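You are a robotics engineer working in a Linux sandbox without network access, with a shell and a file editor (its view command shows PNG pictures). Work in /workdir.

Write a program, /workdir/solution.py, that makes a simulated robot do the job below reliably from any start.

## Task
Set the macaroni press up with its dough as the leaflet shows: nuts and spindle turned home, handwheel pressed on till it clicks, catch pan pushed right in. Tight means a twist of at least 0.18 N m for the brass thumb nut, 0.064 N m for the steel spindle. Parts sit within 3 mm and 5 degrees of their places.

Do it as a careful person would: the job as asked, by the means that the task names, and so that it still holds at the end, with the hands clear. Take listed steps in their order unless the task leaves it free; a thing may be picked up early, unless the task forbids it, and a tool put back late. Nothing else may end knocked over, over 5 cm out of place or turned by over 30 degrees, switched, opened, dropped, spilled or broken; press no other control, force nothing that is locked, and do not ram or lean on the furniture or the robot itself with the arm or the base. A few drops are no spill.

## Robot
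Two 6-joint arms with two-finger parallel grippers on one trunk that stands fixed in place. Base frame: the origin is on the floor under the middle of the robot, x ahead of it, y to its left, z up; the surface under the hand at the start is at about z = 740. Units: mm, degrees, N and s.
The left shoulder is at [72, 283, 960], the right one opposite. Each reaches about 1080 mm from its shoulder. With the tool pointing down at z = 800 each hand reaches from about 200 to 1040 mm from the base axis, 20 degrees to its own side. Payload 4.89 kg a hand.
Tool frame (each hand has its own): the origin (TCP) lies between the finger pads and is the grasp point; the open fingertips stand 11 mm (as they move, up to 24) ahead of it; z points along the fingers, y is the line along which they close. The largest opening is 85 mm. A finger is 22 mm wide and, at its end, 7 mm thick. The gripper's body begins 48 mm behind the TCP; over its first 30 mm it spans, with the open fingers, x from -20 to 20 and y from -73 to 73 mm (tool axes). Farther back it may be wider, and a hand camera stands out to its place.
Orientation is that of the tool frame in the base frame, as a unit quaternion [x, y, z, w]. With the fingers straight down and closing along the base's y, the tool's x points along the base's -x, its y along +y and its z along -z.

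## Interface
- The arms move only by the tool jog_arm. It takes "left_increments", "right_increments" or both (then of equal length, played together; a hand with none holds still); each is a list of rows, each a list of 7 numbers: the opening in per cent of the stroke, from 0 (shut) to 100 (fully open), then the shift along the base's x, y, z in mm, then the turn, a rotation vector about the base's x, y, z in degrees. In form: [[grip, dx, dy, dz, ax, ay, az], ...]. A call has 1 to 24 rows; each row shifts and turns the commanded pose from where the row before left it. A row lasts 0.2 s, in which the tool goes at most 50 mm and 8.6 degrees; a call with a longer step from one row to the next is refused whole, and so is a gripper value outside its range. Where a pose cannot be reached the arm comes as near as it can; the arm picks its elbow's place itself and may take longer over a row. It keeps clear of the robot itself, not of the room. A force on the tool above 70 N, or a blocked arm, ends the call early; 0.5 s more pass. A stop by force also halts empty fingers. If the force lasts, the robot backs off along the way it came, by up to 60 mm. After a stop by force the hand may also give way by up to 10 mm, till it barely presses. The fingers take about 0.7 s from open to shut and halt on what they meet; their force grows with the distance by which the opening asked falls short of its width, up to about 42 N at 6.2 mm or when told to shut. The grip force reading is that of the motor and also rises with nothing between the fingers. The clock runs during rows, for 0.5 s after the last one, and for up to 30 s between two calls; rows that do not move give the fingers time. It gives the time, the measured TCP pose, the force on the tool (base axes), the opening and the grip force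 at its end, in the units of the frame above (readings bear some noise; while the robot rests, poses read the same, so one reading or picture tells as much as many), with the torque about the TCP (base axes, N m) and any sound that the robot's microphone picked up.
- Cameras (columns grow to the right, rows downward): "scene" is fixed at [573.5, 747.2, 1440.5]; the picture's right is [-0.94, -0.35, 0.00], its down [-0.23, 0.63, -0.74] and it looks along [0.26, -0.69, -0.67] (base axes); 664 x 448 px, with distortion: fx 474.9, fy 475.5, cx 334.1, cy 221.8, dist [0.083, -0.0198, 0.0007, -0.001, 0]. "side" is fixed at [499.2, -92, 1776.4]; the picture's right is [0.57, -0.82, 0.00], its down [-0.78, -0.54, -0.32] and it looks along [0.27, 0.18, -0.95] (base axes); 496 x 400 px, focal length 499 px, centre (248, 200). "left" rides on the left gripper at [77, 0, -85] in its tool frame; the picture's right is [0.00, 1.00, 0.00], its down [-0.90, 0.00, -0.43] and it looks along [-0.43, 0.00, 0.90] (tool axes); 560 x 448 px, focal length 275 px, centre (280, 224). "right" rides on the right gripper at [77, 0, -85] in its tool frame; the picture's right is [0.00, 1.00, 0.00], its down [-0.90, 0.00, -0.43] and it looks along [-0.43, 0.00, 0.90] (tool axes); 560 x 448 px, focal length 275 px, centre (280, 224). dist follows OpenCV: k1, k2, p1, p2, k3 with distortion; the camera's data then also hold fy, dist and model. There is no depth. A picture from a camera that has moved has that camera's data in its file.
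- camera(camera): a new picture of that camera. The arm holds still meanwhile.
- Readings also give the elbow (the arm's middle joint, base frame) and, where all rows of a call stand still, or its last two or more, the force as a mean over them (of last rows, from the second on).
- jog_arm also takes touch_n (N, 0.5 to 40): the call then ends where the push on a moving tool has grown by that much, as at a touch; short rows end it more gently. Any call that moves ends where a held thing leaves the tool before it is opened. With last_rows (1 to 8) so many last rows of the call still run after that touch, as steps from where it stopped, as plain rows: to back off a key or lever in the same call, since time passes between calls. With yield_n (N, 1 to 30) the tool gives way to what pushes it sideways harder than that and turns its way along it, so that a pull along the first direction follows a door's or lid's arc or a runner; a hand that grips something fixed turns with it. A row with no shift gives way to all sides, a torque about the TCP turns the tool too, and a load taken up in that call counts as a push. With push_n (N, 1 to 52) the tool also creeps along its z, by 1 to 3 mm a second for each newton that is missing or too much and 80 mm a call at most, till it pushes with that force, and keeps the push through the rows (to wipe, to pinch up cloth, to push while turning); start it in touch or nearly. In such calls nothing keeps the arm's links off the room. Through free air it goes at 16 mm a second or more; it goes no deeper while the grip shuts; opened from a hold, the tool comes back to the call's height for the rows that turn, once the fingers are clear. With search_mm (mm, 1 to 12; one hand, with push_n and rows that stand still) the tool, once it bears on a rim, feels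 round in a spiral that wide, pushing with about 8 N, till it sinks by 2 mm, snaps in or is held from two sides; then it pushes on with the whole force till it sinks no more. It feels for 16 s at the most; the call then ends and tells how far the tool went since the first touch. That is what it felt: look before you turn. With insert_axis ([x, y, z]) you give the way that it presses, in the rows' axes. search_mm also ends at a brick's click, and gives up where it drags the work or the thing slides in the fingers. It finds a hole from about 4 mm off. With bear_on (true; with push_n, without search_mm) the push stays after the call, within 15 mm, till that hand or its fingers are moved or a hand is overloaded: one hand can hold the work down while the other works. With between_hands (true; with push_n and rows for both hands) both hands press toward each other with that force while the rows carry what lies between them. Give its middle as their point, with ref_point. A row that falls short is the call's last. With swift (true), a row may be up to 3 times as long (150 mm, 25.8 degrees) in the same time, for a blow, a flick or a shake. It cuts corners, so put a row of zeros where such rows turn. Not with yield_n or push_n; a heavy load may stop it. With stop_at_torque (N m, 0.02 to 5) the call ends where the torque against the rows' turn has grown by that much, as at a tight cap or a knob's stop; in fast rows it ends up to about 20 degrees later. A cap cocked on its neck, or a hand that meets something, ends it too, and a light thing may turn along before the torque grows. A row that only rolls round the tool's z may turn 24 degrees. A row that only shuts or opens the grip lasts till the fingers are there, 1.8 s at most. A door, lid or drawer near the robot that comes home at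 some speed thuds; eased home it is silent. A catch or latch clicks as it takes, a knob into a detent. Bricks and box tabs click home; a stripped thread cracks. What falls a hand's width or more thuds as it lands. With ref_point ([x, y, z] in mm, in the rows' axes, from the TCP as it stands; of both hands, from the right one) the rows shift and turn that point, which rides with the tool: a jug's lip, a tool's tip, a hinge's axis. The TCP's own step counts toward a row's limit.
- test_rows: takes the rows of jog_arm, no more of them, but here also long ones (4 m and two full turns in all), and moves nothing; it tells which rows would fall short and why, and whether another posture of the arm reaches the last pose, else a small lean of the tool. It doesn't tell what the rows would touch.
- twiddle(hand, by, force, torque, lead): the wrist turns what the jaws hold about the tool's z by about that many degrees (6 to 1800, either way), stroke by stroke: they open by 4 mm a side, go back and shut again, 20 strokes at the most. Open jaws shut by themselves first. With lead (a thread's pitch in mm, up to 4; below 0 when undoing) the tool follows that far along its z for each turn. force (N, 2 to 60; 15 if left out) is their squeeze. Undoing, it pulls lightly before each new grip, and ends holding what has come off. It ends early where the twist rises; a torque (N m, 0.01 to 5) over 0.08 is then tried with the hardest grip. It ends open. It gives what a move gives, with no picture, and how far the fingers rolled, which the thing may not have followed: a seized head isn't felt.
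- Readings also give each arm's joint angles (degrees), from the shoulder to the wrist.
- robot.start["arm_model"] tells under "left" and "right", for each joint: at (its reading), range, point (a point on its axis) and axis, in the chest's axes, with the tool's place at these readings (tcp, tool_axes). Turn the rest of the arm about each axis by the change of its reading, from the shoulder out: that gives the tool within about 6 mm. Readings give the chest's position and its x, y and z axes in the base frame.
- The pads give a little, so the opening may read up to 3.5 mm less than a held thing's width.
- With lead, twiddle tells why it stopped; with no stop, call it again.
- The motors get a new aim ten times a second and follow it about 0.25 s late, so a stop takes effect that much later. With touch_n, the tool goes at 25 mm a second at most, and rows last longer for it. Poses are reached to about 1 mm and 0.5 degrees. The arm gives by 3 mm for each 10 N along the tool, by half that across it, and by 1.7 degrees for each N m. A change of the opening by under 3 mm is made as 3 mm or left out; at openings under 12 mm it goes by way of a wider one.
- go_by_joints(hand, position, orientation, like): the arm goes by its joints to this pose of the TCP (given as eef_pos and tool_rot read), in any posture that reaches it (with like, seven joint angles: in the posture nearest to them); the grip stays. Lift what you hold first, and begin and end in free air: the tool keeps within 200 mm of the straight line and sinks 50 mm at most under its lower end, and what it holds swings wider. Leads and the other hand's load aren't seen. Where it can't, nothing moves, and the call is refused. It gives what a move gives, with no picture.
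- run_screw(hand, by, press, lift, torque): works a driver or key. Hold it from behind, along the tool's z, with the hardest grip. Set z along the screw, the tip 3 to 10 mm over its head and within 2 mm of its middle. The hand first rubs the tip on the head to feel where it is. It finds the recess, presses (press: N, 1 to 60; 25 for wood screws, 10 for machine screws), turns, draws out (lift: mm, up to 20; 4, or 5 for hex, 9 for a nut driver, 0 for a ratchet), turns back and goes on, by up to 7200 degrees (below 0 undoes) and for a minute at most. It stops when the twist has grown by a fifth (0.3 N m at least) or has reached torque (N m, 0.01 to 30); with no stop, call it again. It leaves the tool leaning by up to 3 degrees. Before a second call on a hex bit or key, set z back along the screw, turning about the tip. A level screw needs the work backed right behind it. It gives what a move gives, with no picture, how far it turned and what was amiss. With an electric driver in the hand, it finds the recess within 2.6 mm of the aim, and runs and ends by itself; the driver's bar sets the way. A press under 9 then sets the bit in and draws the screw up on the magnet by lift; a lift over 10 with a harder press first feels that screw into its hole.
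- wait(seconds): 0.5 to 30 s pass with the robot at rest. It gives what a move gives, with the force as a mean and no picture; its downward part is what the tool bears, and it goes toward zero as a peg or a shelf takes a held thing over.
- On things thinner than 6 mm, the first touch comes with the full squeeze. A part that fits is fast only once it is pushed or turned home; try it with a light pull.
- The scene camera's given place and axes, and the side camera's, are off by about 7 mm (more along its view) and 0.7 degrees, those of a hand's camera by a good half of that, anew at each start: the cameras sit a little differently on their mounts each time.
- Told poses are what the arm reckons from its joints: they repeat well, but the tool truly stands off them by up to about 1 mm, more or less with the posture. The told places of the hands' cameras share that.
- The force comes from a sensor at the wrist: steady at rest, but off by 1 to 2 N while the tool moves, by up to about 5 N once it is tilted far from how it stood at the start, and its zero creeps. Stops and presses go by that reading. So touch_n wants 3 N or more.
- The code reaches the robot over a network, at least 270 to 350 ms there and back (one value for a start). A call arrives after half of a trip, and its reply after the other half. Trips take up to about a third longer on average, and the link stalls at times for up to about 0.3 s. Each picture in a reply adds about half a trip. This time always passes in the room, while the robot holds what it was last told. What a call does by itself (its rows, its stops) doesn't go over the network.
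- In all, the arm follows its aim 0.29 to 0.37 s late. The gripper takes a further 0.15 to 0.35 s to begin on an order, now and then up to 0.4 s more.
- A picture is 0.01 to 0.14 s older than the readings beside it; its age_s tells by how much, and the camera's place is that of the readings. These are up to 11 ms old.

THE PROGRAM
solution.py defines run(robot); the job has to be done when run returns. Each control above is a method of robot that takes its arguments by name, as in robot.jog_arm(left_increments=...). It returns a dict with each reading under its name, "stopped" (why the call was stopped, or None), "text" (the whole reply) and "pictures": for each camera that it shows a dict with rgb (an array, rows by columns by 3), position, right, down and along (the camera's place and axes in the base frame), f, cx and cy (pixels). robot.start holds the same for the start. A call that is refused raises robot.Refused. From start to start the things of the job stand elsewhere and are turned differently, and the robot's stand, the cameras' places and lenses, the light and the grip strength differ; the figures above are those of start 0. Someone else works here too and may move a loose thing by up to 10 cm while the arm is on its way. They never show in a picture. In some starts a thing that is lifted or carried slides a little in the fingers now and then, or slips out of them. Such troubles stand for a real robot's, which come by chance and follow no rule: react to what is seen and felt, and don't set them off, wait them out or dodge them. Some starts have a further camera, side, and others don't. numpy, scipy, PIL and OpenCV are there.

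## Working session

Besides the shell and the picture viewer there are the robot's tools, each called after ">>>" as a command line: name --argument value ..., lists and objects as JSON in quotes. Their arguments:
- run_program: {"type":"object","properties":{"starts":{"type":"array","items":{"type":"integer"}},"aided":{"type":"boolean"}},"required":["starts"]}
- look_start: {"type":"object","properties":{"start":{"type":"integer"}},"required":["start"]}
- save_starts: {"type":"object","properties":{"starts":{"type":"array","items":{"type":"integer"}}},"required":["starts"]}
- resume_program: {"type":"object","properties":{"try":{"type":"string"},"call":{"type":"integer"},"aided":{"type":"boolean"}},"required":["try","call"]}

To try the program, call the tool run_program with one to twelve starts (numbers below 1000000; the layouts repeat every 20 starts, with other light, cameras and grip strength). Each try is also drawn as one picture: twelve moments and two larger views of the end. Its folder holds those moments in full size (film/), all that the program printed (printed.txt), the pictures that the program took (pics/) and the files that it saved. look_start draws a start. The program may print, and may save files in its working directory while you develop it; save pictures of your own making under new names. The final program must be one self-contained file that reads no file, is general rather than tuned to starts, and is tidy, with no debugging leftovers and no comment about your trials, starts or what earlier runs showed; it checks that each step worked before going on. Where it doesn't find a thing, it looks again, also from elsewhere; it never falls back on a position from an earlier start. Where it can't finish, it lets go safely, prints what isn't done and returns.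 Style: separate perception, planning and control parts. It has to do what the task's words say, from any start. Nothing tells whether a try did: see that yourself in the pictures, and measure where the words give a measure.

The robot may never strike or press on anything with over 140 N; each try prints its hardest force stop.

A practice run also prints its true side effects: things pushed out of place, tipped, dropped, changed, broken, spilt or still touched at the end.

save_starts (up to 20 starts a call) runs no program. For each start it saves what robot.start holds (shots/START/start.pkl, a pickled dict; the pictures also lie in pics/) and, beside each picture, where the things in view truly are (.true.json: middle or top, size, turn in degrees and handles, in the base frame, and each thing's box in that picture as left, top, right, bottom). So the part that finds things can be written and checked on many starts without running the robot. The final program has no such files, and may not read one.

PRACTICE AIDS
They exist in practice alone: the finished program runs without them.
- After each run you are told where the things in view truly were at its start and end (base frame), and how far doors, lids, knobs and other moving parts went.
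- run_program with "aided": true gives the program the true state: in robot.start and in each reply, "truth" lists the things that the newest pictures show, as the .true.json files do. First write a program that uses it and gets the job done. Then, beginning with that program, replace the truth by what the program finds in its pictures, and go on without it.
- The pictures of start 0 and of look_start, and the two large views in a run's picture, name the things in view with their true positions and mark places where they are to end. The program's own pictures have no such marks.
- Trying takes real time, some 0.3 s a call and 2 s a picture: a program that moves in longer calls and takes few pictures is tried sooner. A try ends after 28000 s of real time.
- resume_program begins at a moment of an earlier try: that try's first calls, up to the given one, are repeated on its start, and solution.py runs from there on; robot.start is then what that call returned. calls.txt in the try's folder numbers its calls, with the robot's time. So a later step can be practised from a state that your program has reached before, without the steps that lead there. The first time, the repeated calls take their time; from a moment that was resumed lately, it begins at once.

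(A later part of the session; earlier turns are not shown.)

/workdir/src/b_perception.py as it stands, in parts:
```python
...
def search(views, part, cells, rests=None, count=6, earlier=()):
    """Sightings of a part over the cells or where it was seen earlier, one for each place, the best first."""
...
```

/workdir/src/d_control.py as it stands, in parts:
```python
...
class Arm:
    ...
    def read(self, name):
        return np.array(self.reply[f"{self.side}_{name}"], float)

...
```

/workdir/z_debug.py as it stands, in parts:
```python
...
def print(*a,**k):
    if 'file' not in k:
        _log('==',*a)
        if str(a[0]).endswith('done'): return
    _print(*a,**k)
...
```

```bash
cd /workdir; cat lg.sh; ls runs | tail -12; W=190 ./lg.sh 032_start218 600 860 | head -120
```

```text
#!/bin/bash
# lg.sh run from to [pattern to drop]
awk -v a=$2 -v b=$3 '$1+0>=a && $1+0<=b' runs/$1/log.txt | grep -v -E "${4:-XXXX}" | sed -e 's/stopped in row/ROW/; s/(right hand)//; s/(left hand)//; s/  */ /g; s/; the commanded.*//; s/the force on the tool changed by.*/TOUCH/; s/the torque grew.*/TORQUE/' | cut -c1-${W:-170}
031_start192
031_start196
032_start201
032_start203
032_start204
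032_start207
032_start208
032_start210
032_start213
032_start217
032_start218
032_start219
 604.9 jog l n50 {'stop_at_torque': 0.12} p[826.7 49. 949.8] roll-24 w27.6/0 ff45.5 F[-0.9 0.6 0.3] Mz-0.14 ROW 24 : TORQUE
 604.9 screw height -0.0 twist -0.15 [(769, -214, 757, 89, 0), (825, 49, 930, -120, 0)]
 606.5 jog l n3 p[826.8 49. 949.8] roll-22 w27.6/0 ff46.0 F[-0.6 -0.1 0. ] Mz0.18 
 606.5 screw height -0.0 twist 0.17 [(769, -214, 757, 89, 0), (825, 49, 930, -122, 0)]
 608.1 jog l n3 p[826.8 49. 949.8] roll-19 w27.6/0 ff46.1 F[-1.4 0.5 -0.6] Mz0.16 
 608.1 screw height -0.0 twist 0.15 [(769, -214, 757, 89, 0), (825, 49, 930, -123, 0)]
 609.7 jog l n3 p[826.8 49. 949.8] roll-16 w27.1/0 ff45.7 F[-1.1 -0.1 0.1] Mz0.12 
 609.7 screw height -0.1 twist 0.11 [(769, -214, 757, 89, 0), (825, 49, 930, -123, 0)]
 611.4 jog l n3 p[826.8 49. 949.8] roll-13 w26.9/0 ff45.4 F[-0.5 0.4 0. ] Mz0.03 
 611.4 screw height -0.1 twist 0.02 [(769, -214, 757, 89, 0), (825, 49, 930, -123, 0)]
 612.9 jog l n3 p[826.7 49. 949.8] roll-10 w26.5/0 ff46.0 F[-0.1 0.1 -0.6] Mz-0.08 
 612.9 screw height -0.1 twist -0.09 [(769, -214, 757, 89, 0), (825, 49, 930, -123, 0)]
 614.5 jog l n3 p[826.7 49. 949.8] roll-7 w26.0/0 ff45.6 F[-0.7 -0.1 0.6] Mz0.11 
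 614.5 screw height -0.1 twist 0.10 [(769, -214, 757, 89, 0), (825, 49, 930, -123, 0)]
 616.1 jog l n3 p[826.7 49. 949.8] roll-4 w26.0/0 ff45.4 F[-0.2 -0.1 -0.6] Mz0.23 
 616.1 screw height -0.1 twist 0.22 [(769, -214, 757, 89, 0), (825, 49, 930, -125, 0)]
 617.7 jog l n3 p[826.8 49. 949.8] roll-2 w26.0/0 ff45.5 F[-0.6 0.4 -0.2] Mz0.34 
 617.7 screw height -0.1 twist 0.33 [(769, -214, 757, 89, 0), (825, 49, 930, -128, 0)]
 619.2 jog l n1 p[826.7 49. 949.9] roll-1 w42.1/42 ff0.0 F[-0.4 0.1 -0.2] Mz0.01 
 621.5 jog l n6 p[827. 48.8 974.4] roll-1 w42.1/42 ff0.1 F[-0.3 0.3 -0.4] Mz0.0 
 621.5 == nut: done
 626.3 jog l n19 p[ 430.1 420.2 1040.1] roll22 w85.1/85 ff0.0 F[-0.7 -0.1 -0.6] Mz0.02 
 631.4 jog r n20 p[ 767. -214.4 892.9] roll-34 w85.1/85 ff0.0 F[ 1.1 -0.9 -0.5] Mz0.01 
 631.4 look #62 r [-0. -0.2 -0.1]
 635.7 jog r n14 p[ 768. -213.1 892.7] roll46 w85.1/85 ff0.1 F[ 1.6 -0.6 -0.8] Mz-0.01 
 635.7 look #63 r [ 0.1 -0.4 0.1]
 635.7 recognise nut [62, 63] 0.80 ev102 t0 [ 769. -215. 756.9] [(769, -214, 757, 89, 0), (825, 49, 930, -128, 0)]
 635.7 grasp 0.16 grip (0, 0, 11) lean 0 spare 20 [ 769. -215. 776.8] y150 t180.0
 640.8 jog r n9 p[ 768.8 -215.1 826.7] roll36 w48.3/48 ff0.1 F[ 2.1 -0.5 -0.6] Mz0.02 
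 640.8 look #64 r [ 0.3 -0.2 -0.1]
 644.9 jog r n13 {'touch_n': 5.0} p[ 769. -215.1 775. ] roll36 w48.3/48 ff0.2 F[ 1.5 -0.7 -0.3] Mz0.04 
 646.3 jog r n2 p[ 769. -215.1 775. ] roll36 w48.3/48 ff0.2 F[ 1.5 -0.4 0. ] Mz0.03 
 649.0 jog r n1 p[ 768.9 -215.1 775.1] roll36 w26.9/0 ff45.7 F[ 1.4 -0.6 -0.1] Mz0.03 
 651.2 jog r n6 p[ 769. -215. 800.1] roll36 w26.9/0 ff46.0 F[ 1.6 -1.1 -1.4] Mz-0.03 
 651.2 plan_seating 0.07 [-64. 0. 189.] y150 t0.0
 660.0 jog r n33 p[700.6 21.1 973.1] roll-108 w26.9/0 ff45.8 F[ 1.7 -0.5 -1.2] Mz0.01 
 660.0 look #65 r [-0.3 -0.3 -0.1]
 660.0 held nut 0.82 [0. 0. 0. 0. 0. 0.] at [700.4 20.9 954.8] t0 [(700, 23, 955, -109, 1), (825, 49, 930, -128, 0)]
 660.0 stand [762.4 33.9 740. ] y12 t0.0 0.75
 662.1 jog r n3 p[700.2 19.6 970.9] roll-108 w26.9/0 ff45.6 F[ 2.3 -0.8 -1. ] Mz0.02 
 662.1 look #66 r [-0.3 -0.1 -0.2]
 662.1 held nut 0.82 [0. 0. 0. 0. 0. 0.] at [699.9 19.6 952.5] t0 [(699, 21, 953, -109, 1), (825, 49, 930, -128, 0)]
 662.1 stand [762.4 33.8 739.9] y12 t0.0 0.75
 664.3 jog r n3 p[699.8 20.8 969.7] roll-107 w26.9/0 ff45.9 F[ 1.9 -0.7 -1.2] Mz0.02 
 666.7 jog r n9 {'touch_n': 5.0} p[700.7 19.7 956.7] roll-108 w26.0/0 ff46.2 F[ 2.1 -3.2 -1.6] Mz-0.02 ROW 8 : TOUCH
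 666.7 lowered nut [ 0.9 -0.7 1.6] [(700, 21, 939, -115, 0), (825, 49, 930, -128, 0)]
 674.9 jog r n31 {'push_n': 5, 'stop_at_torque': 0.52} p[700.8 19. 954.2] roll133 w26.0/0 ff45.5 F[ 3.7 -4.8 4.7] Mz0.04 
 674.9 screw height 7.8 twist 0.04 [(700, 21, 937, 5, 0), (825, 49, 930, -128, 0)]
 676.9 jog r n1 p[700.8 18.9 954.2] roll133 w41.6/42 ff0.0 F[ 2.2 0.1 -0.4] Mz0.0 
 681.5 jog r n18 p[698.4 22.1 954.9] roll-167 w41.6/42 ff0.1 F[ 1.9 -1.1 -0.1] Mz-0.01 
 684.0 jog r n1 p[699.1 19.4 955.3] roll-167 w27.6/0 ff46.1 F[ 2.2 -8.1 1. ] Mz-0.04 
 689.3 jog r n16 {'stop_at_torque': 0.12} p[700.2 18.3 954.6] roll135 w27.6/0 ff45.8 F[ 3.9 -8.9 1.7] Mz0.02 
 689.3 screw height 6.7 twist 0.03 [(700, 21, 936, 61, 0), (825, 49, 930, -128, 0)]
 691.4 jog r n1 p[700.2 18.2 954.6] roll135 w42.3/42 ff0.1 F[ 1.2 -0.6 -0.7] Mz0.0 
 695.8 jog r n17 p[698.1 24.9 955.1] roll-165 w42.3/42 ff0.0 F[ 1.9 -1.2 -1. ] Mz0.0 
 697.5 jog r n1 p[699.8 20.5 956.4] roll-165 w27.6/0 ff45.8 F[ 4.3 -11.3 0.9] Mz0.01 
 703.2 jog r n15 {'stop_at_torque': 0.12} p[698.6 20.2 955.7] roll135 w25.5/0 ff46.0 F[ 0.3 -13.9 3.5] Mz0.02 
 703.2 screw height 5.7 twist 0.02 [(699, 24, 935, 137, 1), (824, 50, 931, -129, 1)]
 705.8 jog r n1 p[699. 17.2 954.9] roll135 w42.1/42 ff0.1 F[ 2. -1.1 -0.2] Mz0.0 
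 710.4 jog r n18 p[698.6 27.2 953.8] roll-165 w42.3/42 ff0.5 F[ 1.8 -3.4 -0.8] Mz-0.04 
 712.9 jog r n1 p[701.8 23.8 956.4] roll-165 w25.5/0 ff46.1 F[ 8.4 -11.3 3.1] Mz-0.02 
 718.3 jog r n16 {'stop_at_torque': 0.12} p[697.2 30. 953.9] roll135 w25.5/0 ff46.0 F[-2.7 5.1 2.3] Mz0.02 
 718.3 screw height 4.6 twist 0.06 [(696, 29, 934, -87, 0), (822, 48, 930, -132, 0)]
 720.3 jog r n1 p[697.2 30.1 954. ] roll135 w42.1/42 ff0.0 F[ 1.7 -0.8 -0.6] Mz0.02 
 725.1 jog r n19 p[701.9 20.4 953.3] roll-166 w42.8/42 ff3.4 F[ 4.3 5.8 -1. ] Mz-0.08 
 727.5 jog r n1 p[699.5 23. 954.4] roll-166 w25.5/0 ff45.3 F[-2.5 9.5 1.6] Mz-0.06 
 729.7 jog r n16 {'stop_at_torque': 0.12} p[696.2 17.6 953.8] roll-75 w25.5/0 ff45.5 F[-0.5 -2.5 2.6] Mz0.0 ROW 6 : TORQUE
 729.7 screw height 4.3 twist 0.08 [(694, 24, 934, -58, 0), (820, 46, 930, -130, 0)]
 731.4 jog r n3 p[696. 17.6 953.8] roll-73 w25.5/0 ff46.0 F[-1.4 -3.4 0.8] Mz0.03 
 731.4 screw height 4.3 twist 0.11 [(694, 24, 934, -60, 0), (820, 46, 930, -130, 0)]
 733.0 jog r n3 p[695.8 17.6 953.8] roll-70 w25.5/0 ff45.7 F[-2.1 -2.6 0.6] Mz0.04 
 733.0 screw height 4.3 twist 0.12 [(694, 24, 934, -64, 0), (820, 46, 930, -130, 0)]
 734.5 jog r n3 p[695.5 17.6 954. ] roll-67 w25.5/0 ff45.8 F[-1.8 -3. 1.2] Mz0.06 
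 734.5 screw height 4.3 twist 0.14 [(694, 24, 934, -66, 0), (820, 46, 930, -130, 0)]
 736.1 jog r n3 p[695.3 17.6 954. ] roll-64 w25.5/0 ff45.1 F[-1.9 -2.3 1.7] Mz0.04 
 736.1 screw height 4.3 twist 0.12 [(694, 24, 934, -70, 0), (820, 46, 930, -130, 0)]
 737.7 jog r n3 p[695.1 17.7 954. ] roll-61 w25.5/0 ff46.0 F[-4. -3.9 0.3] Mz0.05 
 737.7 screw height 4.3 twist 0.13 [(694, 24, 934, -72, 0), (820, 46, 930, -130, 0)]
 739.3 jog r n3 p[694.9 17.8 953.9] roll-58 w26.0/0 ff45.7 F[-6.6 -2.5 1.4] Mz0.07 
 739.3 screw height 4.3 twist 0.15 [(694, 24, 934, -76, 0), (820, 46, 930, -130, 0)]
 741.1 jog r n3 p[694.7 17.9 953.9] roll-55 w26.0/0 ff46.2 F[-6. -1.8 1.4] Mz0.07 
 741.1 screw height 4.2 twist 0.15 [(694, 24, 934, -78, 0), (820, 46, 930, -130, 0)]
 742.7 jog r n3 p[694.5 17.9 953.9] roll-52 w26.0/0 ff45.5 F[-5.2 -1.9 1. ] Mz0.03 
 742.7 screw height 4.2 twist 0.11 [(694, 24, 934, -81, 0), (820, 46, 930, -130, 0)]
 744.3 jog r n3 p[694.1 17.9 953.9] roll-49 w25.5/0 ff45.6 F[-4.3 -1.4 1.6] Mz0.05 
 744.3 screw height 4.2 twist 0.13 [(694, 24, 934, -84, 0), (820, 46, 930, -130, 0)]
 745.9 jog r n3 p[693.9 18. 953.9] roll-46 w25.5/0 ff45.6 F[-7.4 -2.9 1.6] Mz0.07 
 745.9 screw height 4.2 twist 0.15 [(694, 24, 934, -87, 0), (820, 46, 930, -130, 0)]
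 747.6 jog r n3 p[693.7 18.1 953.9] roll-43 w25.5/0 ff45.6 F[-7.4 -3.2 1.9] Mz0.07 
 747.6 screw height 4.2 twist 0.15 [(694, 24, 934, -90, 0), (820, 46, 930, -130, 0)]
 749.2 jog r n3 p[693.7 18.4 953.9] roll-40 w25.5/0 ff46.0 F[-7.5 -3.6 1.8] Mz0.05 
 749.2 screw height 4.2 twist 0.13 [(694, 24, 934, -93, 0), (820, 46, 930, -130, 0)]
 750.8 jog r n3 p[693.5 18.5 953.9] roll-37 w26.0/0 ff46.1 F[-8.4 -0.8 1.7] Mz0.07 
 750.8 screw height 4.2 twist 0.15 [(694, 24, 934, -96, 0), (820, 46, 930, -130, 0)]
 752.4 jog r n3 p[693.3 18.6 953.9] roll-34 w26.0/0 ff46.2 F[-8.9 -1.7 2. ] Mz0.05 
 752.4 screw height 4.2 twist 0.13 [(694, 24, 934, -100, 0), (820, 46, 930, -130, 0)]
 754.1 jog r n3 p[693.2 18.7 953.8] roll-31 w26.0/0 ff45.5 F[-8.2 -1.5 0.8] Mz0.08 
 754.1 screw height 4.2 twist 0.16 [(694, 24, 934, -103, 0), (820, 46, 930, -130, 0)]
 755.8 jog r n3 p[692.9 18.9 953.9] roll-28 w26.0/0 ff45.6 F[-8. -1.9 1. ] Mz0.06 
 755.8 screw height 4.1 twist 0.14 [(694, 24, 934, -106, 0), (820, 46, 930, -130, 0)]
 757.3 jog r n3 p[692.7 19. 953.9] roll-25 w26.0/0 ff45.7 F[-8.4 -2. 1.2] Mz0.05 
 757.3 screw height 4.1 twist 0.13 [(694, 24, 934, -109, 0), (820, 46, 930, -130, 0)]
 758.9 jog r n3 p[692.6 19.2 953.9] roll-22 w26.0/0 ff45.1 F[-9.6 0.1 0.7] Mz0.08 
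 758.9 screw height 4.1 twist 0.16 [(694, 24, 934, -112, 0), (820, 46, 930, -130, 0)]
 760.5 jog r n3 p[692.4 19.3 953.9] roll-19 w26.0/0 ff45.6 F[-8.6 0.8 1. ] Mz0.06 
 760.5 screw height 4.1 twist 0.14 [(694, 24, 934, -115, 0), (820, 46, 930, -130, 0)]
 762.1 jog r n3 p[692.3 19.5 953.9] roll-16 w26.0/0 ff45.6 F[-13.2 -1.1 1.4] Mz0.06 
 762.1 screw height 4.1 twist 0.14 [(694, 24, 934, -118, 0), (820, 46, 930, -130, 0)]
 763.8 jog r n3 p[692.2 19.8 953.9] roll-13 w26.0/0 ff45.9 F[-12.5 -1.7 1.8] Mz0.07 
 763.8 screw height 4.1 twist 0.15 [(694, 24, 934, -121, 0), (820, 46, 930, -130, 0)]
 765.4 jog r n3 p[692. 20. 953.9] roll-9 w26.0/0 ff45.9 F[-12.5 -0.8 0.9] Mz0.06 
 765.4 screw height 4.1 twist 0.14 [(694, 24, 934, -124, 0), (820, 46, 930, -130, 0)]
 767.0 jog r n3 p[692.1 20.1 954. ] roll-7 w26.0/0 ff46.3 F[-12.8 0.5 1.2] Mz0.06 
 767.0 screw height 4.1 twist 0.14 [(694, 24, 934, -127, 0), (820, 46, 930, -130, 0)]
 768.5 jog r n3 p[691.9 20.2 954. ] roll-4 w26.0/0 ff46.1 F[-12.7 1.3 1.1] Mz0.05 
 768.5 screw height 4.1 twist 0.13 [(694, 24, 934, -130, 0), (820, 46, 930, -130, 0)]
 770.8 jog r n1 p[691.9 20.2 954. ] roll-4 w42.1/42 ff0.0 F[ 1.4 -1. -0.9] Mz-0.01 
 774.3 jog r n12 p[704.7 18.2 953.5] roll-169 w42.1/42 ff0.0 F[ 1.8 -1.4 -1.1] Mz-0.01 
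 776.5 jog r n1 p[703.5 21.9 954.7] roll-168 w25.5/0 ff45.5 F[0.8 9.6 1. ] Mz-0.07 
 778.2 jog r n16 {'stop_at_torque': 0.12} p[702.4 18.1 954. ] roll-121 w26.0/0 ff45.9 F[ 2.7 7. -0.7] Mz-0.06 ROW 5 : TORQUE
```

```bash
cd /workdir; cat > t70.py <<'EOF'
import re,sys,glob,numpy as np
for d in sorted(glob.glob(sys.argv[1])):
    L=open(d+'/log.txt').read().split('\n')
    out=[];prev=None
    def P(l):
        m=re.search(r'p\[([^\]]*)\]',l); return np.array(m.group(1).split(),float)
    def F(l):
        m=re.search(r'F\[([^\]]*)\]',l); return np.array(m.group(1).split(),float)
    J=[l for l in L if ' jog ' in l or '==' in l or 'lowered' in l]
    print(d)
    for i,l in enumerate(J):
        if 'lowered nut' in l or 'lowered spindle' in l:
            p0=P(J[i-1]); s='  '+l.split()[2]+' '
            for k in range(i+1,len(J)):
                if '==' in J[k]: break
                if 'stop_at_torque' in J[k] and 'push_n' not in J[k]:
                    a=P(J[k-2])-p0; b=P(J[k])-p0; f=F(J[k])-F(J[k-2])
                    s+=f"| {a[0]:.1f},{a[1]:.1f}>{b[0]:.1f},{b[1]:.1f} F{np.hypot(*f[:2]):.0f} "
            print(s[:230])
EOF
python t70.py 'runs/032_*'; W=200 ./lg.sh 032_start218 540 606 | head -40
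```

```text
runs/032_start201
  nut | 0.7,-0.6>0.5,-0.5 F0 | 0.8,-0.7>0.4,-0.3 F1 | 0.7,-1.0>0.5,-0.3 F4 | 0.5,-1.4>0.6,-0.7 F3 | 1.1,-1.1>0.7,-0.1 F3 | 0.4,0.1>0.6,-0.5 F1 | 0.6,0.1>1.1,-0.1 F0 
  nut | 0.4,-0.3>-0.1,0.9 F5 | 0.3,-1.5>-0.4,0.1 F4 | 0.2,-1.0>-0.3,0.3 F5 | 0.2,-1.5>-0.5,0.3 F6 | 0.6,-2.1>-0.8,-1.4 F5 | 1.6,-0.5>0.2,1.8 F7 | 1.0,-1.9>-0.5,0.2 F2 
  spindle | 1.6,0.2>0.4,1.4 F5 | 1.5,-0.9>0.5,1.2 F7 | 1.6,-1.9>0.4,1.0 F10 | 1.1,-3.1>-0.2,0.0 F1 
runs/032_start203
  nut | -0.4,1.8>0.4,-0.8 F5 | -0.5,2.4>0.4,-0.3 F6 | -0.8,3.0>0.2,-0.3 F6 | -0.3,3.3>0.0,-1.4 F10 | -0.5,4.7>1.2,1.7 F8 | -1.4,3.3>0.0,-0.7 F8 | -0.7,4.5>1.7,1.4 F2 
  nut | -0.2,-0.1>0.3,-0.5 F3 | -0.5,0.6>0.2,-0.5 F3 | -1.5,1.0>-0.3,-1.2 F7 | -0.7,2.2>0.0,-0.2 F7 | -1.1,2.2>-0.1,-0.3 F7 | -0.8,3.0>0.1,-0.2 F8 | -1.1,3.0>0.4,1.0 F1 
  spindle | -0.3,0.7>-0.1,-1.0 F6 | -0.3,2.1>0.3,0.0 F6 | -0.8,2.8>0.1,-0.4 F8 | -1.2,4.4>0.5,1.1 F0 
runs/032_start204
  nut | 0.3,0.9>-0.1,0.6 F1 | -0.6,0.8>-0.1,-0.3 F4 | 0.0,1.6>0.1,0.3 F6 | -0.5,2.0>0.2,-0.1 F6 | -1.0,2.9>0.4,1.7 F6 | -1.3,1.7>-0.1,-0.4 F7 | -1.7,2.7>0.1,0.9 F1 
  nut | 0.4,0.7>0.0,0.8 F3 | -0.4,0.4>0.0,0.3 F0 | -0.6,0.1>-0.2,0.0 F0 | -0.3,1.0>-0.2,0.5 F4 | -0.2,1.3>-0.2,0.6 F0 | 0.0,0.4>-0.1,0.7 F0 | -0.6,0.5>-0.4,0.2 F1 
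  spindle | 0.7,-0.9>0.1,0.3 F3 | 0.7,-0.7>0.3,0.6 F3 | 0.0,-0.4>-0.2,-0.1 F1 | 1.3,-0.2>0.2,-1.2 F1 
runs/032_start207
  nut | -0.1,0.7>0.0,-0.7 F3 | -0.1,0.7>0.1,-0.4 F3 | -0.3,1.4>0.5,-0.5 F6 | -1.3,3.0>-1.8,-1.5 F13 | 0.0,5.4>-1.7,0.9 F18 | 1.9,5.8>-2.0,3.9 F11 | 3.0,2.6>-2.3,-0.2 F3 
  nut | 0.8,-0.5>0.5,0.7 F3 | 0.4,-0.5>0.1,0.2 F2 | 0.2,0.3>0.3,0.0 F1 | 0.3,-0.1>-0.1,0.0 F1 | 0.9,-0.6>0.4,0.4 F3 | 0.5,-0.3>0.4,0.3 F1 | 0.4,-0.4>-0.2,-0.6 F0 
  spindle | -0.2,1.9>-0.3,-1.3 F12 | 0.4,4.8>0.7,1.8 F9 | 0.2,4.3>0.3,1.1 F7 | -0.2,4.5>0.2,0.8 F1 
runs/032_start208
  nut | -0.9,-0.5>-0.5,-0.5 F1 | -0.4,0.0>-0.2,0.3 F0 | -0.6,-0.7>-0.5,-0.3 F1 | -0.5,-0.3>-0.4,0.0 F2 | -0.6,-0.2>-0.6,-0.2 F0 | -0.2,-0.3>-0.3,0.0 F4 | -0.4,-0.7>-0.4,-0.1 F2 
  nut | 0.4,-1.5>0.4,-0.8 F3 | 0.0,-2.3>0.3,-1.2 F4 | 0.1,-0.9>0.3,-1.2 F1 | 0.5,-1.1>0.5,-0.7 F2 | 0.4,-1.5>0.5,-1.1 F4 | 0.4,-0.5>0.6,-0.9 F1 | 0.2,-1.1>0.5,-0.5 F1 
  spindle | -2.1,-1.2>-2.0,-1.9 F3 | -0.6,-0.8>-1.0,0.6 F3 | -0.7,-1.2>-1.1,0.6 F4 | -0.4,-3.2>-1.3,0.0 F1 
runs/032_start210
  nut | -1.4,-1.5>-0.7,-1.4 F4 | -0.9,-1.1>-0.3,-1.1 F0 | -0.7,-0.5>-0.2,-0.9 F0 | -0.8,-0.6>-0.4,-0.7 F2 | -0.1,-0.9>0.1,-0.4 F5 | -0.4,-1.5>-0.1,-0.7 F3 | 0.1,-0.5>0.1,-0.4 F0 
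  nut | -1.2,-2.0>1.1,-0.2 F12 | -2.9,-1.2>0.1,-3.2 F9 | -4.0,1.0>-0.4,-2.8 F14 | -3.9,4.4>-1.1,0.9 F11 | -3.6,3.6>0.0,0.8 F12 | -4.2,2.9>0.7,4.3 F2 | -3.8,4.0>1.0,0.0 F1 
  spindle | -1.1,-1.2>-0.1,0.2 F7 | -1.9,-2.5>-1.1,-1.5 F4 | -0.6,-0.7>-0.4,-0.5 F3 | -1.1,-1.1>0.9,0.3 F1 
runs/032_start213
  nut | -0.1,0.3>0.0,0.1 F0 | -0.5,0.4>-0.2,0.1 F2 | -0.4,0.1>-0.1,-0.1 F4 | -0.7,0.0>-0.4,-0.5 F4 | -0.1,0.4>0.0,0.1 F0 | 0.0,0.1>-0.1,0.2 F1 | -0.3,0.2>-0.1,0.2 F1 
  nut | -0.5,1.0>0.1,-0.9 F6 | -0.6,1.8>0.4,-0.3 F8 | -1.0,2.5>0.2,-0.4 F8 | -1.4,3.4>0.2,-0.4 F12 | -1.3,4.0>0.7,1.1 F10 | -2.0,3.0>0.4,1.2 F10 | -2.9,2.2>0.6,2.6 F2 
  spindle | -0.1,1.6>-0.5,1.3 F2 | -0.1,2.3>-0.4,1.5 F1 | 0.0,2.1>-0.6,0.6 F3 | 0.3,2.6>-0.1,2.1 F1 | 0.0,1.9>-1.0,1.7 F1 
runs/032_start217
  nut | -1.0,-0.5>-0.8,0.2 F3 | -1.0,-0.5>-1.0,0.2 F4 | -1.0,0.3>-0.9,0.3 F0 | -1.0,0.3>-0.7,0.6 F2 | -1.5,0.1>-1.2,0.1 F2 | -0.9,0.4>-0.8,0.5 F1 | -0.9,0.5>-0.4,1.0 F1 
  nut | -1.7,-1.3>-0.7,-0.6 F5 | -1.2,-0.5>-0.6,-0.5 F2 | -1.0,-0.5>-0.4,-0.3 F1 | -1.0,0.4>-0.5,-0.5 F4 | -0.7,0.3>-0.4,-0.3 F4 | -0.4,0.1>-0.5,-0.1 F1 | -1.4,0.5>-0.9,-0.3 F2 
  spindle | 1.5,0.1>0.5,0.9 F4 | 2.0,-0.9>0.7,1.4 F8 | 1.5,-1.6>0.5,0.7 F6 | 2.1,-2.4>-1.1,-0.9 F0 
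runs/032_start218
  nut | -1.2,0.8>-0.7,0.6 F2 | -0.7,1.0>-0.6,0.8 F0 | -0.9,1.7>-1.0,0.4 F4 | -0.5,1.3>-0.4,0.8 F3 | -1.0,1.4>-0.9,0.7 F2 | -0.7,0.9>-0.5,0.8 F1 | -0.4,0.8>-0.1,1.0 F1 
  nut | -2.3,2.4>-0.5,-1.4 F8 | -2.6,5.2>-2.1,0.5 F13 | -2.1,7.5>-3.5,10.3 F10 | 1.2,0.7>-4.5,-2.1 F10 | 4.0,-1.5>1.7,-1.6 F8 | 8.5,0.7>6.7,1.9 F8 
runs/032_start219
  nut | -0.9,0.7>0.4,1.0 F4 | -0.4,1.3>-0.2,-0.3 F2 | -0.4,0.9>-0.3,0.2 F3 | -0.8,0.9>-0.4,-0.5 F3 | -1.0,0.5>-0.4,-0.1 F2 | -0.4,1.2>-0.1,0.2 F3 | -0.8,1.0>0.4,0.9 F1 
  nut | -0.1,-0.5>0.0,-0.8 F0 | -0.8,0.4>-0.4,-1.0 F4 | -0.8,0.9>-0.6,-0.9 F6 | -1.1,1.7>-0.2,-0.8 F7 | -1.3,2.3>-0.4,-1.3 F8 | -1.8,3.4>-0.3,0.0 F9 | -2.7,3.1>1.2,0.6 F1 
  spindle | -1.3,-0.4>-1.0,-0.7 F2 | -1.2,0.5>-0.9,-0.1 F1 | -1.5,1.0>-0.9,-0.2 F3 | -0.8,0.8>-0.5,0.7 F0 
 544.6 jog l n16 {'stop_at_torque': 0.12} p[825.8 48.4 953. ] roll135 w27.6/0 ff46.4 F[-2.9 -2.1 1.6] Mz0.04 
 544.6 screw height 3.6 twist 0.05 [(769, -214, 757, 89, 0), (825, 49, 934, -160, 0)]
 546.2 jog l n1 p[826.1 49.4 952. ] roll135 w42.3/42 ff0.1 F[ 0. 0.1 -0.5] Mz0.01 
 550.6 jog l n17 p[826.3 49.3 953. ] roll-164 w42.3/42 ff0.1 F[-0.1 0.6 -0.3] Mz0.01 
 552.8 jog l n1 p[826.3 49.3 953.1] roll-164 w27.6/0 ff45.7 F[ 0.4 0.9 -0.1] Mz0.0 
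 558.0 jog l n15 {'stop_at_torque': 0.12} p[826.4 48.8 952. ] roll135 w27.6/0 ff45.8 F[ 1.3 -2. -0.4] Mz0.03 
 558.0 screw height 2.5 twist 0.02 [(769, -214, 757, 89, 0), (825, 49, 933, -100, 0)]
 559.5 jog l n1 p[826.4 48.8 952.1] roll135 w42.3/42 ff0.0 F[-0.1 0.9 0. ] Mz-0.02 
 564.0 jog l n17 p[825.8 49.4 952. ] roll-165 w42.3/42 ff0.1 F[ 0.1 -0.1 -0.5] Mz0.01 
 565.8 jog l n1 p[825.9 49.5 951.9] roll-165 w26.0/0 ff45.4 F[ 0. 0.4 -0.3] Mz0.02 
 570.4 jog l n16 {'stop_at_torque': 0.12} p[825.9 48.7 950.9] roll135 w26.0/0 ff45.6 F[-1.5 -1.9 1.7] Mz0.03 
 570.4 screw height 1.5 twist 0.02 [(769, -214, 757, 89, 0), (825, 49, 931, -40, 0)]
 572.0 jog l n1 p[826. 49.5 950.2] roll135 w42.1/42 ff0.0 F[ 0.4 0.6 -0.4] Mz-0.01 
 576.4 jog l n17 p[826.1 48.9 950.9] roll-165 w42.1/42 ff0.0 F[-0.3 0.2 -1. ] Mz0.0 
 578.8 jog l n1 p[826.4 49.3 951. ] roll-165 w27.6/0 ff45.7 F[-0.8 0.7 -0.4] Mz0.02 
 590.0 jog l n41 {'stop_at_torque': 0.12} p[826.3 48.8 949.9] roll135 w27.6/0 ff45.5 F[-1.3 0.9 -0.3] Mz0.01 
 590.0 screw height 0.5 twist 0.01 [(769, -214, 757, 89, 0), (825, 49, 930, 19, 0)]
 592.9 jog l n1 p[826.3 49.1 950.5] roll135 w42.3/42 ff0.1 F[ 0. -0.2 0.1] Mz0.01 
 597.3 jog l n17 p[826.4 48.8 950. ] roll-165 w42.3/42 ff0.1 F[-0.1 0.1 -0.3] Mz0.01 
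 599.1 jog l n1 p[826.5 49. 950.2] roll-165 w27.6/0 ff45.7 F[ 0.9 1.2 -0.2] Mz0.01 
 604.9 jog l n50 {'stop_at_torque': 0.12} p[826.7 49. 949.8] roll-24 w27.6/0 ff45.5 F[-0.9 0.6 0.3] Mz-0.14 ROW 24 : TORQUE
 604.9 screw height -0.0 twist -0.15 [(769, -214, 757, 89, 0), (825, 49, 930, -120, 0)]
```

```bash
cd /workdir; for r in runs/032_*; do echo $r $(grep -E "^ *[0-9.]+ stand " $r/log.txt | awk '{printf "%s ",$NF}'); done; for r in runs/032_*; do echo $r; grep -E "dough offset" $r/log.txt | cut -c1-150; done; cat z_debug.py | head -150
```

```text
runs/032_start201
runs/032_start203
runs/032_start204
runs/032_start207
runs/032_start208
runs/032_start210
runs/032_start213
runs/032_start217
runs/032_start218
runs/032_start219
runs/032_start201
 215.3  dough offset [ 1.3 -1.5] |2.0| barrel [-0.  -0.1] [(598, -5, 849, 156, 0)] [(596, -3, 847, -87, 0)] [(593, -23, 837, -7, 0)]
 235.2  dough offset [ 0.7 -1.6] |1.7| barrel [-0.6  0.9] [(597, -4, 849, 156, 0)] [(595, -2, 847, -87, 0)] [(593, -23, 837, -7, 0)]
runs/032_start203
 378.5  dough offset [-0.9  0.3] |0.9| barrel [-0.8  0.6] [(697, -7, 849, -76, 0)] [(697, -7, 847, -59, 0)] [(708, -25, 837, 31, 0)]
runs/032_start204
 316.3  dough offset [-2.3 -2.7] |3.5| barrel [-0.7  0.2] [(670, 40, 849, 29, 180)] [(671, 42, 847, 8, 0)] [(653, 44, 837, -97, 0)]
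 336.7  dough offset [-1.4  2.6] |3.0| barrel [0.5 0.9] [(672, 41, 849, 31, 180)] [(673, 43, 847, 8, 0)] [(653, 44, 837, -97, 0)]
 356.0  dough offset [-1.2 -2.3] |2.6| barrel [ 0.6 -1.5] [(672, 40, 849, 30, 180)] [(673, 40, 847, 8, 0)] [(653, 44, 837, -97, 0)]
runs/032_start207
 383.6  dough offset [ 1.1 -2.5] |2.8| barrel [-0.5 -0.2] [(609, -48, 849, 20, 0)] [(607, -46, 847, -63, 0)] [(597, -28, 837, -149, 0)]
 403.4  dough offset [ 0.4 -1.2] |1.2| barrel [-1.1  1.2] [(608, -46, 849, 20, 0)] [(606, -44, 847, -63, 0)] [(597, -28, 837, -149, 0)]
runs/032_start208
 320.6  dough offset [2.5 1.1] |2.7| barrel [-0.2  0.4] [(684, 18, 849, -57, 0)] [(681, 18, 847, 23, 0)] [(702, 19, 837, 95, 0)]
 341.0  dough offset [1.2 0.5] |1.3| barrel [-1.5  0.4] [(683, 18, 849, -56, 0)] [(680, 17, 847, 23, 0)] [(702, 19, 837, 95, 0)]
runs/032_start210
 299.7  dough offset [-1.  -1.5] |1.8| barrel [0.1 0. ] [(633, -106, 849, 117, 180)] [(632, -105, 847, -91, 0)] [(632, -85, 837, -180, 0)]
runs/032_start213
 215.7  dough offset [-0.1  0.5] |0.5| barrel [-0.5  0. ] [(625, 13, 849, -35, 0)] [(625, 13, 847, -64, 0)] [(621, 33, 837, -168, 0)]
runs/032_start217
 217.8  dough offset [ 0.7 -0.9] |1.2| barrel [-0.7  0.7] [(712, -12, 849, -78, 0)] [(710, -10, 847, -79, 0)] [(715, -30, 837, 12, 0)]
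runs/032_start218
 306.3  dough offset [ 1. -1.] |1.4| barrel [-0.3  0.5] [(765, 35, 849, 22, 0)] [(763, 36, 847, 0, 0)] [(767, 15, 837, 13, 0)]
runs/032_start219
 222.7  dough offset [-2.2 -1.1] |2.4| barrel [-0.9 -0.7] [(798, -85, 849, 85, 0)] [(799, -84, 847, -125, 0)] [(780, -85, 837, -87, 0)]
 242.4  dough offset [-0.4 -0.7] |0.8| barrel [1.6 0.2] [(799, -85, 849, 85, 0)] [(802, -84, 847, -125, 0)] [(780, -85, 837, -87, 0)]


# ---------------------------------------------------------------- development only
import pickle as _pk, traceback as _tb, time as _time
np.set_printoptions(precision=2,suppress=True,linewidth=200)
_LOG=open('log.txt','w'); _PICS=[]; _T=[0.0]; _TRUTH={}
def _log(*a): print(f'{_T[0]:6.1f}',*a,file=_LOG,flush=True)
def _ps(p): return 'None' if p is None else f'{p.p.round(1)} y{p.yaw:.0f} t{p.tilt:.1f}'
def _wrap(owner,name,after):
    f=owner[name] if isinstance(owner,dict) else getattr(owner,name)
    def g(*a,**k):
        r=f(*a,**k); after(r,*a,**k); return r
    if isinstance(owner,dict): owner[name]=g
    else: setattr(owner,name,g)
def _truth(reply):
    for t in reply.get('truth') or []:
        if 'nut' in t['name']: _TRUTH.setdefault('nut',{})[t['centre'][2]>900,round(t['centre'][0]/40),round(t['centre'][1]/40)]=t
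        else: _TRUTH[t['name'].split()[-1]]=t
    _TRUTH['last']=reply.get('truth')
def _tr(name): return [(*map(int,t['centre']),int(t.get('yaw')),int(t.get('tilt'))) for t in _TRUTH.get('last') or [] if t['name'].endswith(name)]
def _jog(r,arm,steps,**o):
    _T[0]=arm.reply.get('time_s',_T[0]); _truth(arm.reply)
    _log(f'  jog {arm.side[0]} n{len(steps)} {o or ""} p{arm.pose.p.round(1)} roll{arm.roll:.0f} w{arm.read("gripper_width")}/{arm.opening:.0f} ff{arm.read("finger_force")} F{arm.read("contact_force")} Mz{arm.read("moment")[2]}',(r or '')[:130],arm.reply.get('heard') or '')
_wrap(Arm,'jog',_jog)
def _look(arm):
    r=arm.robot.camera(camera=arm.side); pic=r['pictures'][arm.side]; _truth(r)
    v=View(pic,arm.camera,arm.read('gripper_width')); v.index=len(_PICS); g=arm.grasp
    _PICS.append(dict(pic,rgb=cv2.imencode('.png',pic['rgb'])[1],side=arm.side,w=float(arm.read('gripper_width')),mount=(arm.camera.mount.p,arm.camera.mount.R),truth=r.get('truth'),
        stand=arm.scene.stand and (arm.scene.stand.p,arm.scene.stand.R),seated=len(arm.scene.seated),held=g and (g.part.name,g.hold.p,g.hold.R)))
    _log(f' look #{v.index} {arm.side[0]}',(v.tool.p-arm.pose.p).round(1)); return v
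Arm.look=_look
G=globals()
_wrap(G,'search',lambda r,views,part,*a,**k:len(views) not in (2,4) and _log(' search',part.name,[v.index for v in views],[f'{s.score:.2f} {_ps(s.pose)}' for s in r[:3]]))
_wrap(G,'recognise',lambda r,views,part,*c:_log(' recognise',part.name,[v.index for v in views],r and f'{r.score:.2f} ev{evidence(views,r):.0f} t{r.pose.tilt:.0f} {r.middle.round(1)}',_tr(part.name)))
_wrap(G,'calibrate',lambda r,cam,*a:_log(' calibrate',_ps(r[0]),f'{r[1]:.2f}',gap(NOMINAL_MOUNT,cam.mount)*[1,1,1,57,57,57]))
_wrap(G,'held_pose',lambda r,v,part,e,pv,sq:_log(' held',part.name,f'{r[1]:.2f}',gap(e,r[0])*[1,1,1,57,57,57],'at',(v.tool@r[0])([0,0,part.height/2]).round(1),f't{(v.tool@r[0]).tilt:.0f}',_tr(part.name)))
for _n in ('plan_grasp','plan_pan_grasp'):
    _wrap(G,_n,lambda r,*a:_log(' grasp',f'{r[0]:.2f}',r[1] and f'grip {r[1].grip.middle} lean {r[1].lean} spare {r[1].spare} {_ps(r[1].tool)}'))
for _n in ('plan_seating','plan_put_down','plan_pan_push'):
    _wrap(G,_n,lambda r,*a,_n=_n:_log(' '+_n,f'{r[0]:.2f}',_ps(r[1])))
_wrap(G,'plan_pan_turn',lambda r,*a:_log(' pan turn',r))
_wrap(G,'height_over_seat',lambda r,v,seat,*a:_log(' seat check',seat.part.name,r,_tr(seat.part.name)))
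_wrap(G,'dough_offset',lambda r,v,h:_log(' dough offset',r[:2].round(1),'|%.1f|'%np.linalg.norm(r),'barrel',(fit([v],BARREL.shape,h.shifted(-UP*12),six([1.5,1.5,.3],.05),(4,3,2,1.5,1.5))[0].p-h.p)[:2].round(1),_tr('dough'),_tr('barrel'),_tr('stand')))
_wrap(G,'on_press',lambda r,v,part,*a:_log(' on press',part.name,r and f'{r.score:.2f} {_ps(r.pose)}'))
_wrap(Job,'follow_stand',lambda r,j,a,v:_log(' stand',_ps(j.scene.stand),'%.2f'%fit([v],STAND.shape,j.scene.stand,six(.1,.01),(1.5,),j.scene.press()[1:]+([(a.grasp.part.shape,v.tool@a.grasp.hold.inverse())] if a.grasp else []))[1]))
_wrap(Job,'pan_pose',lambda r,j:_log(' pan on stand',_ps(r),_tr('pan')))
_wrap(Job,'lower',lambda r,j,a,seat,tool:_log(' lowered',seat.part.name,(a.pose.p-tool.p).round(1),_tr(seat.part.name)))
_wrap(Screwing,'_turn',lambda r,s,*a,**k:_log(f' screw height {s.height:.1f} twist {s.arm.read("moment")[2]-s.zero:.2f}',_tr('nut' if s.thread.pitch<2 else 'spindle')))
_print=print
def print(*a,**k):
    if 'file' not in k:
        _log('==',*a)
        if str(a[0]).endswith('done'): return
    _print(*a,**k)
_run=run
def run(robot):
    try: _run(robot)
    except Exception: _log(_tb.format_exc()); _print(_tb.format_exc()[-600:])
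    finally: _log('END'); _pk.dump(_PICS,open('pics.pkl','wb'))
```

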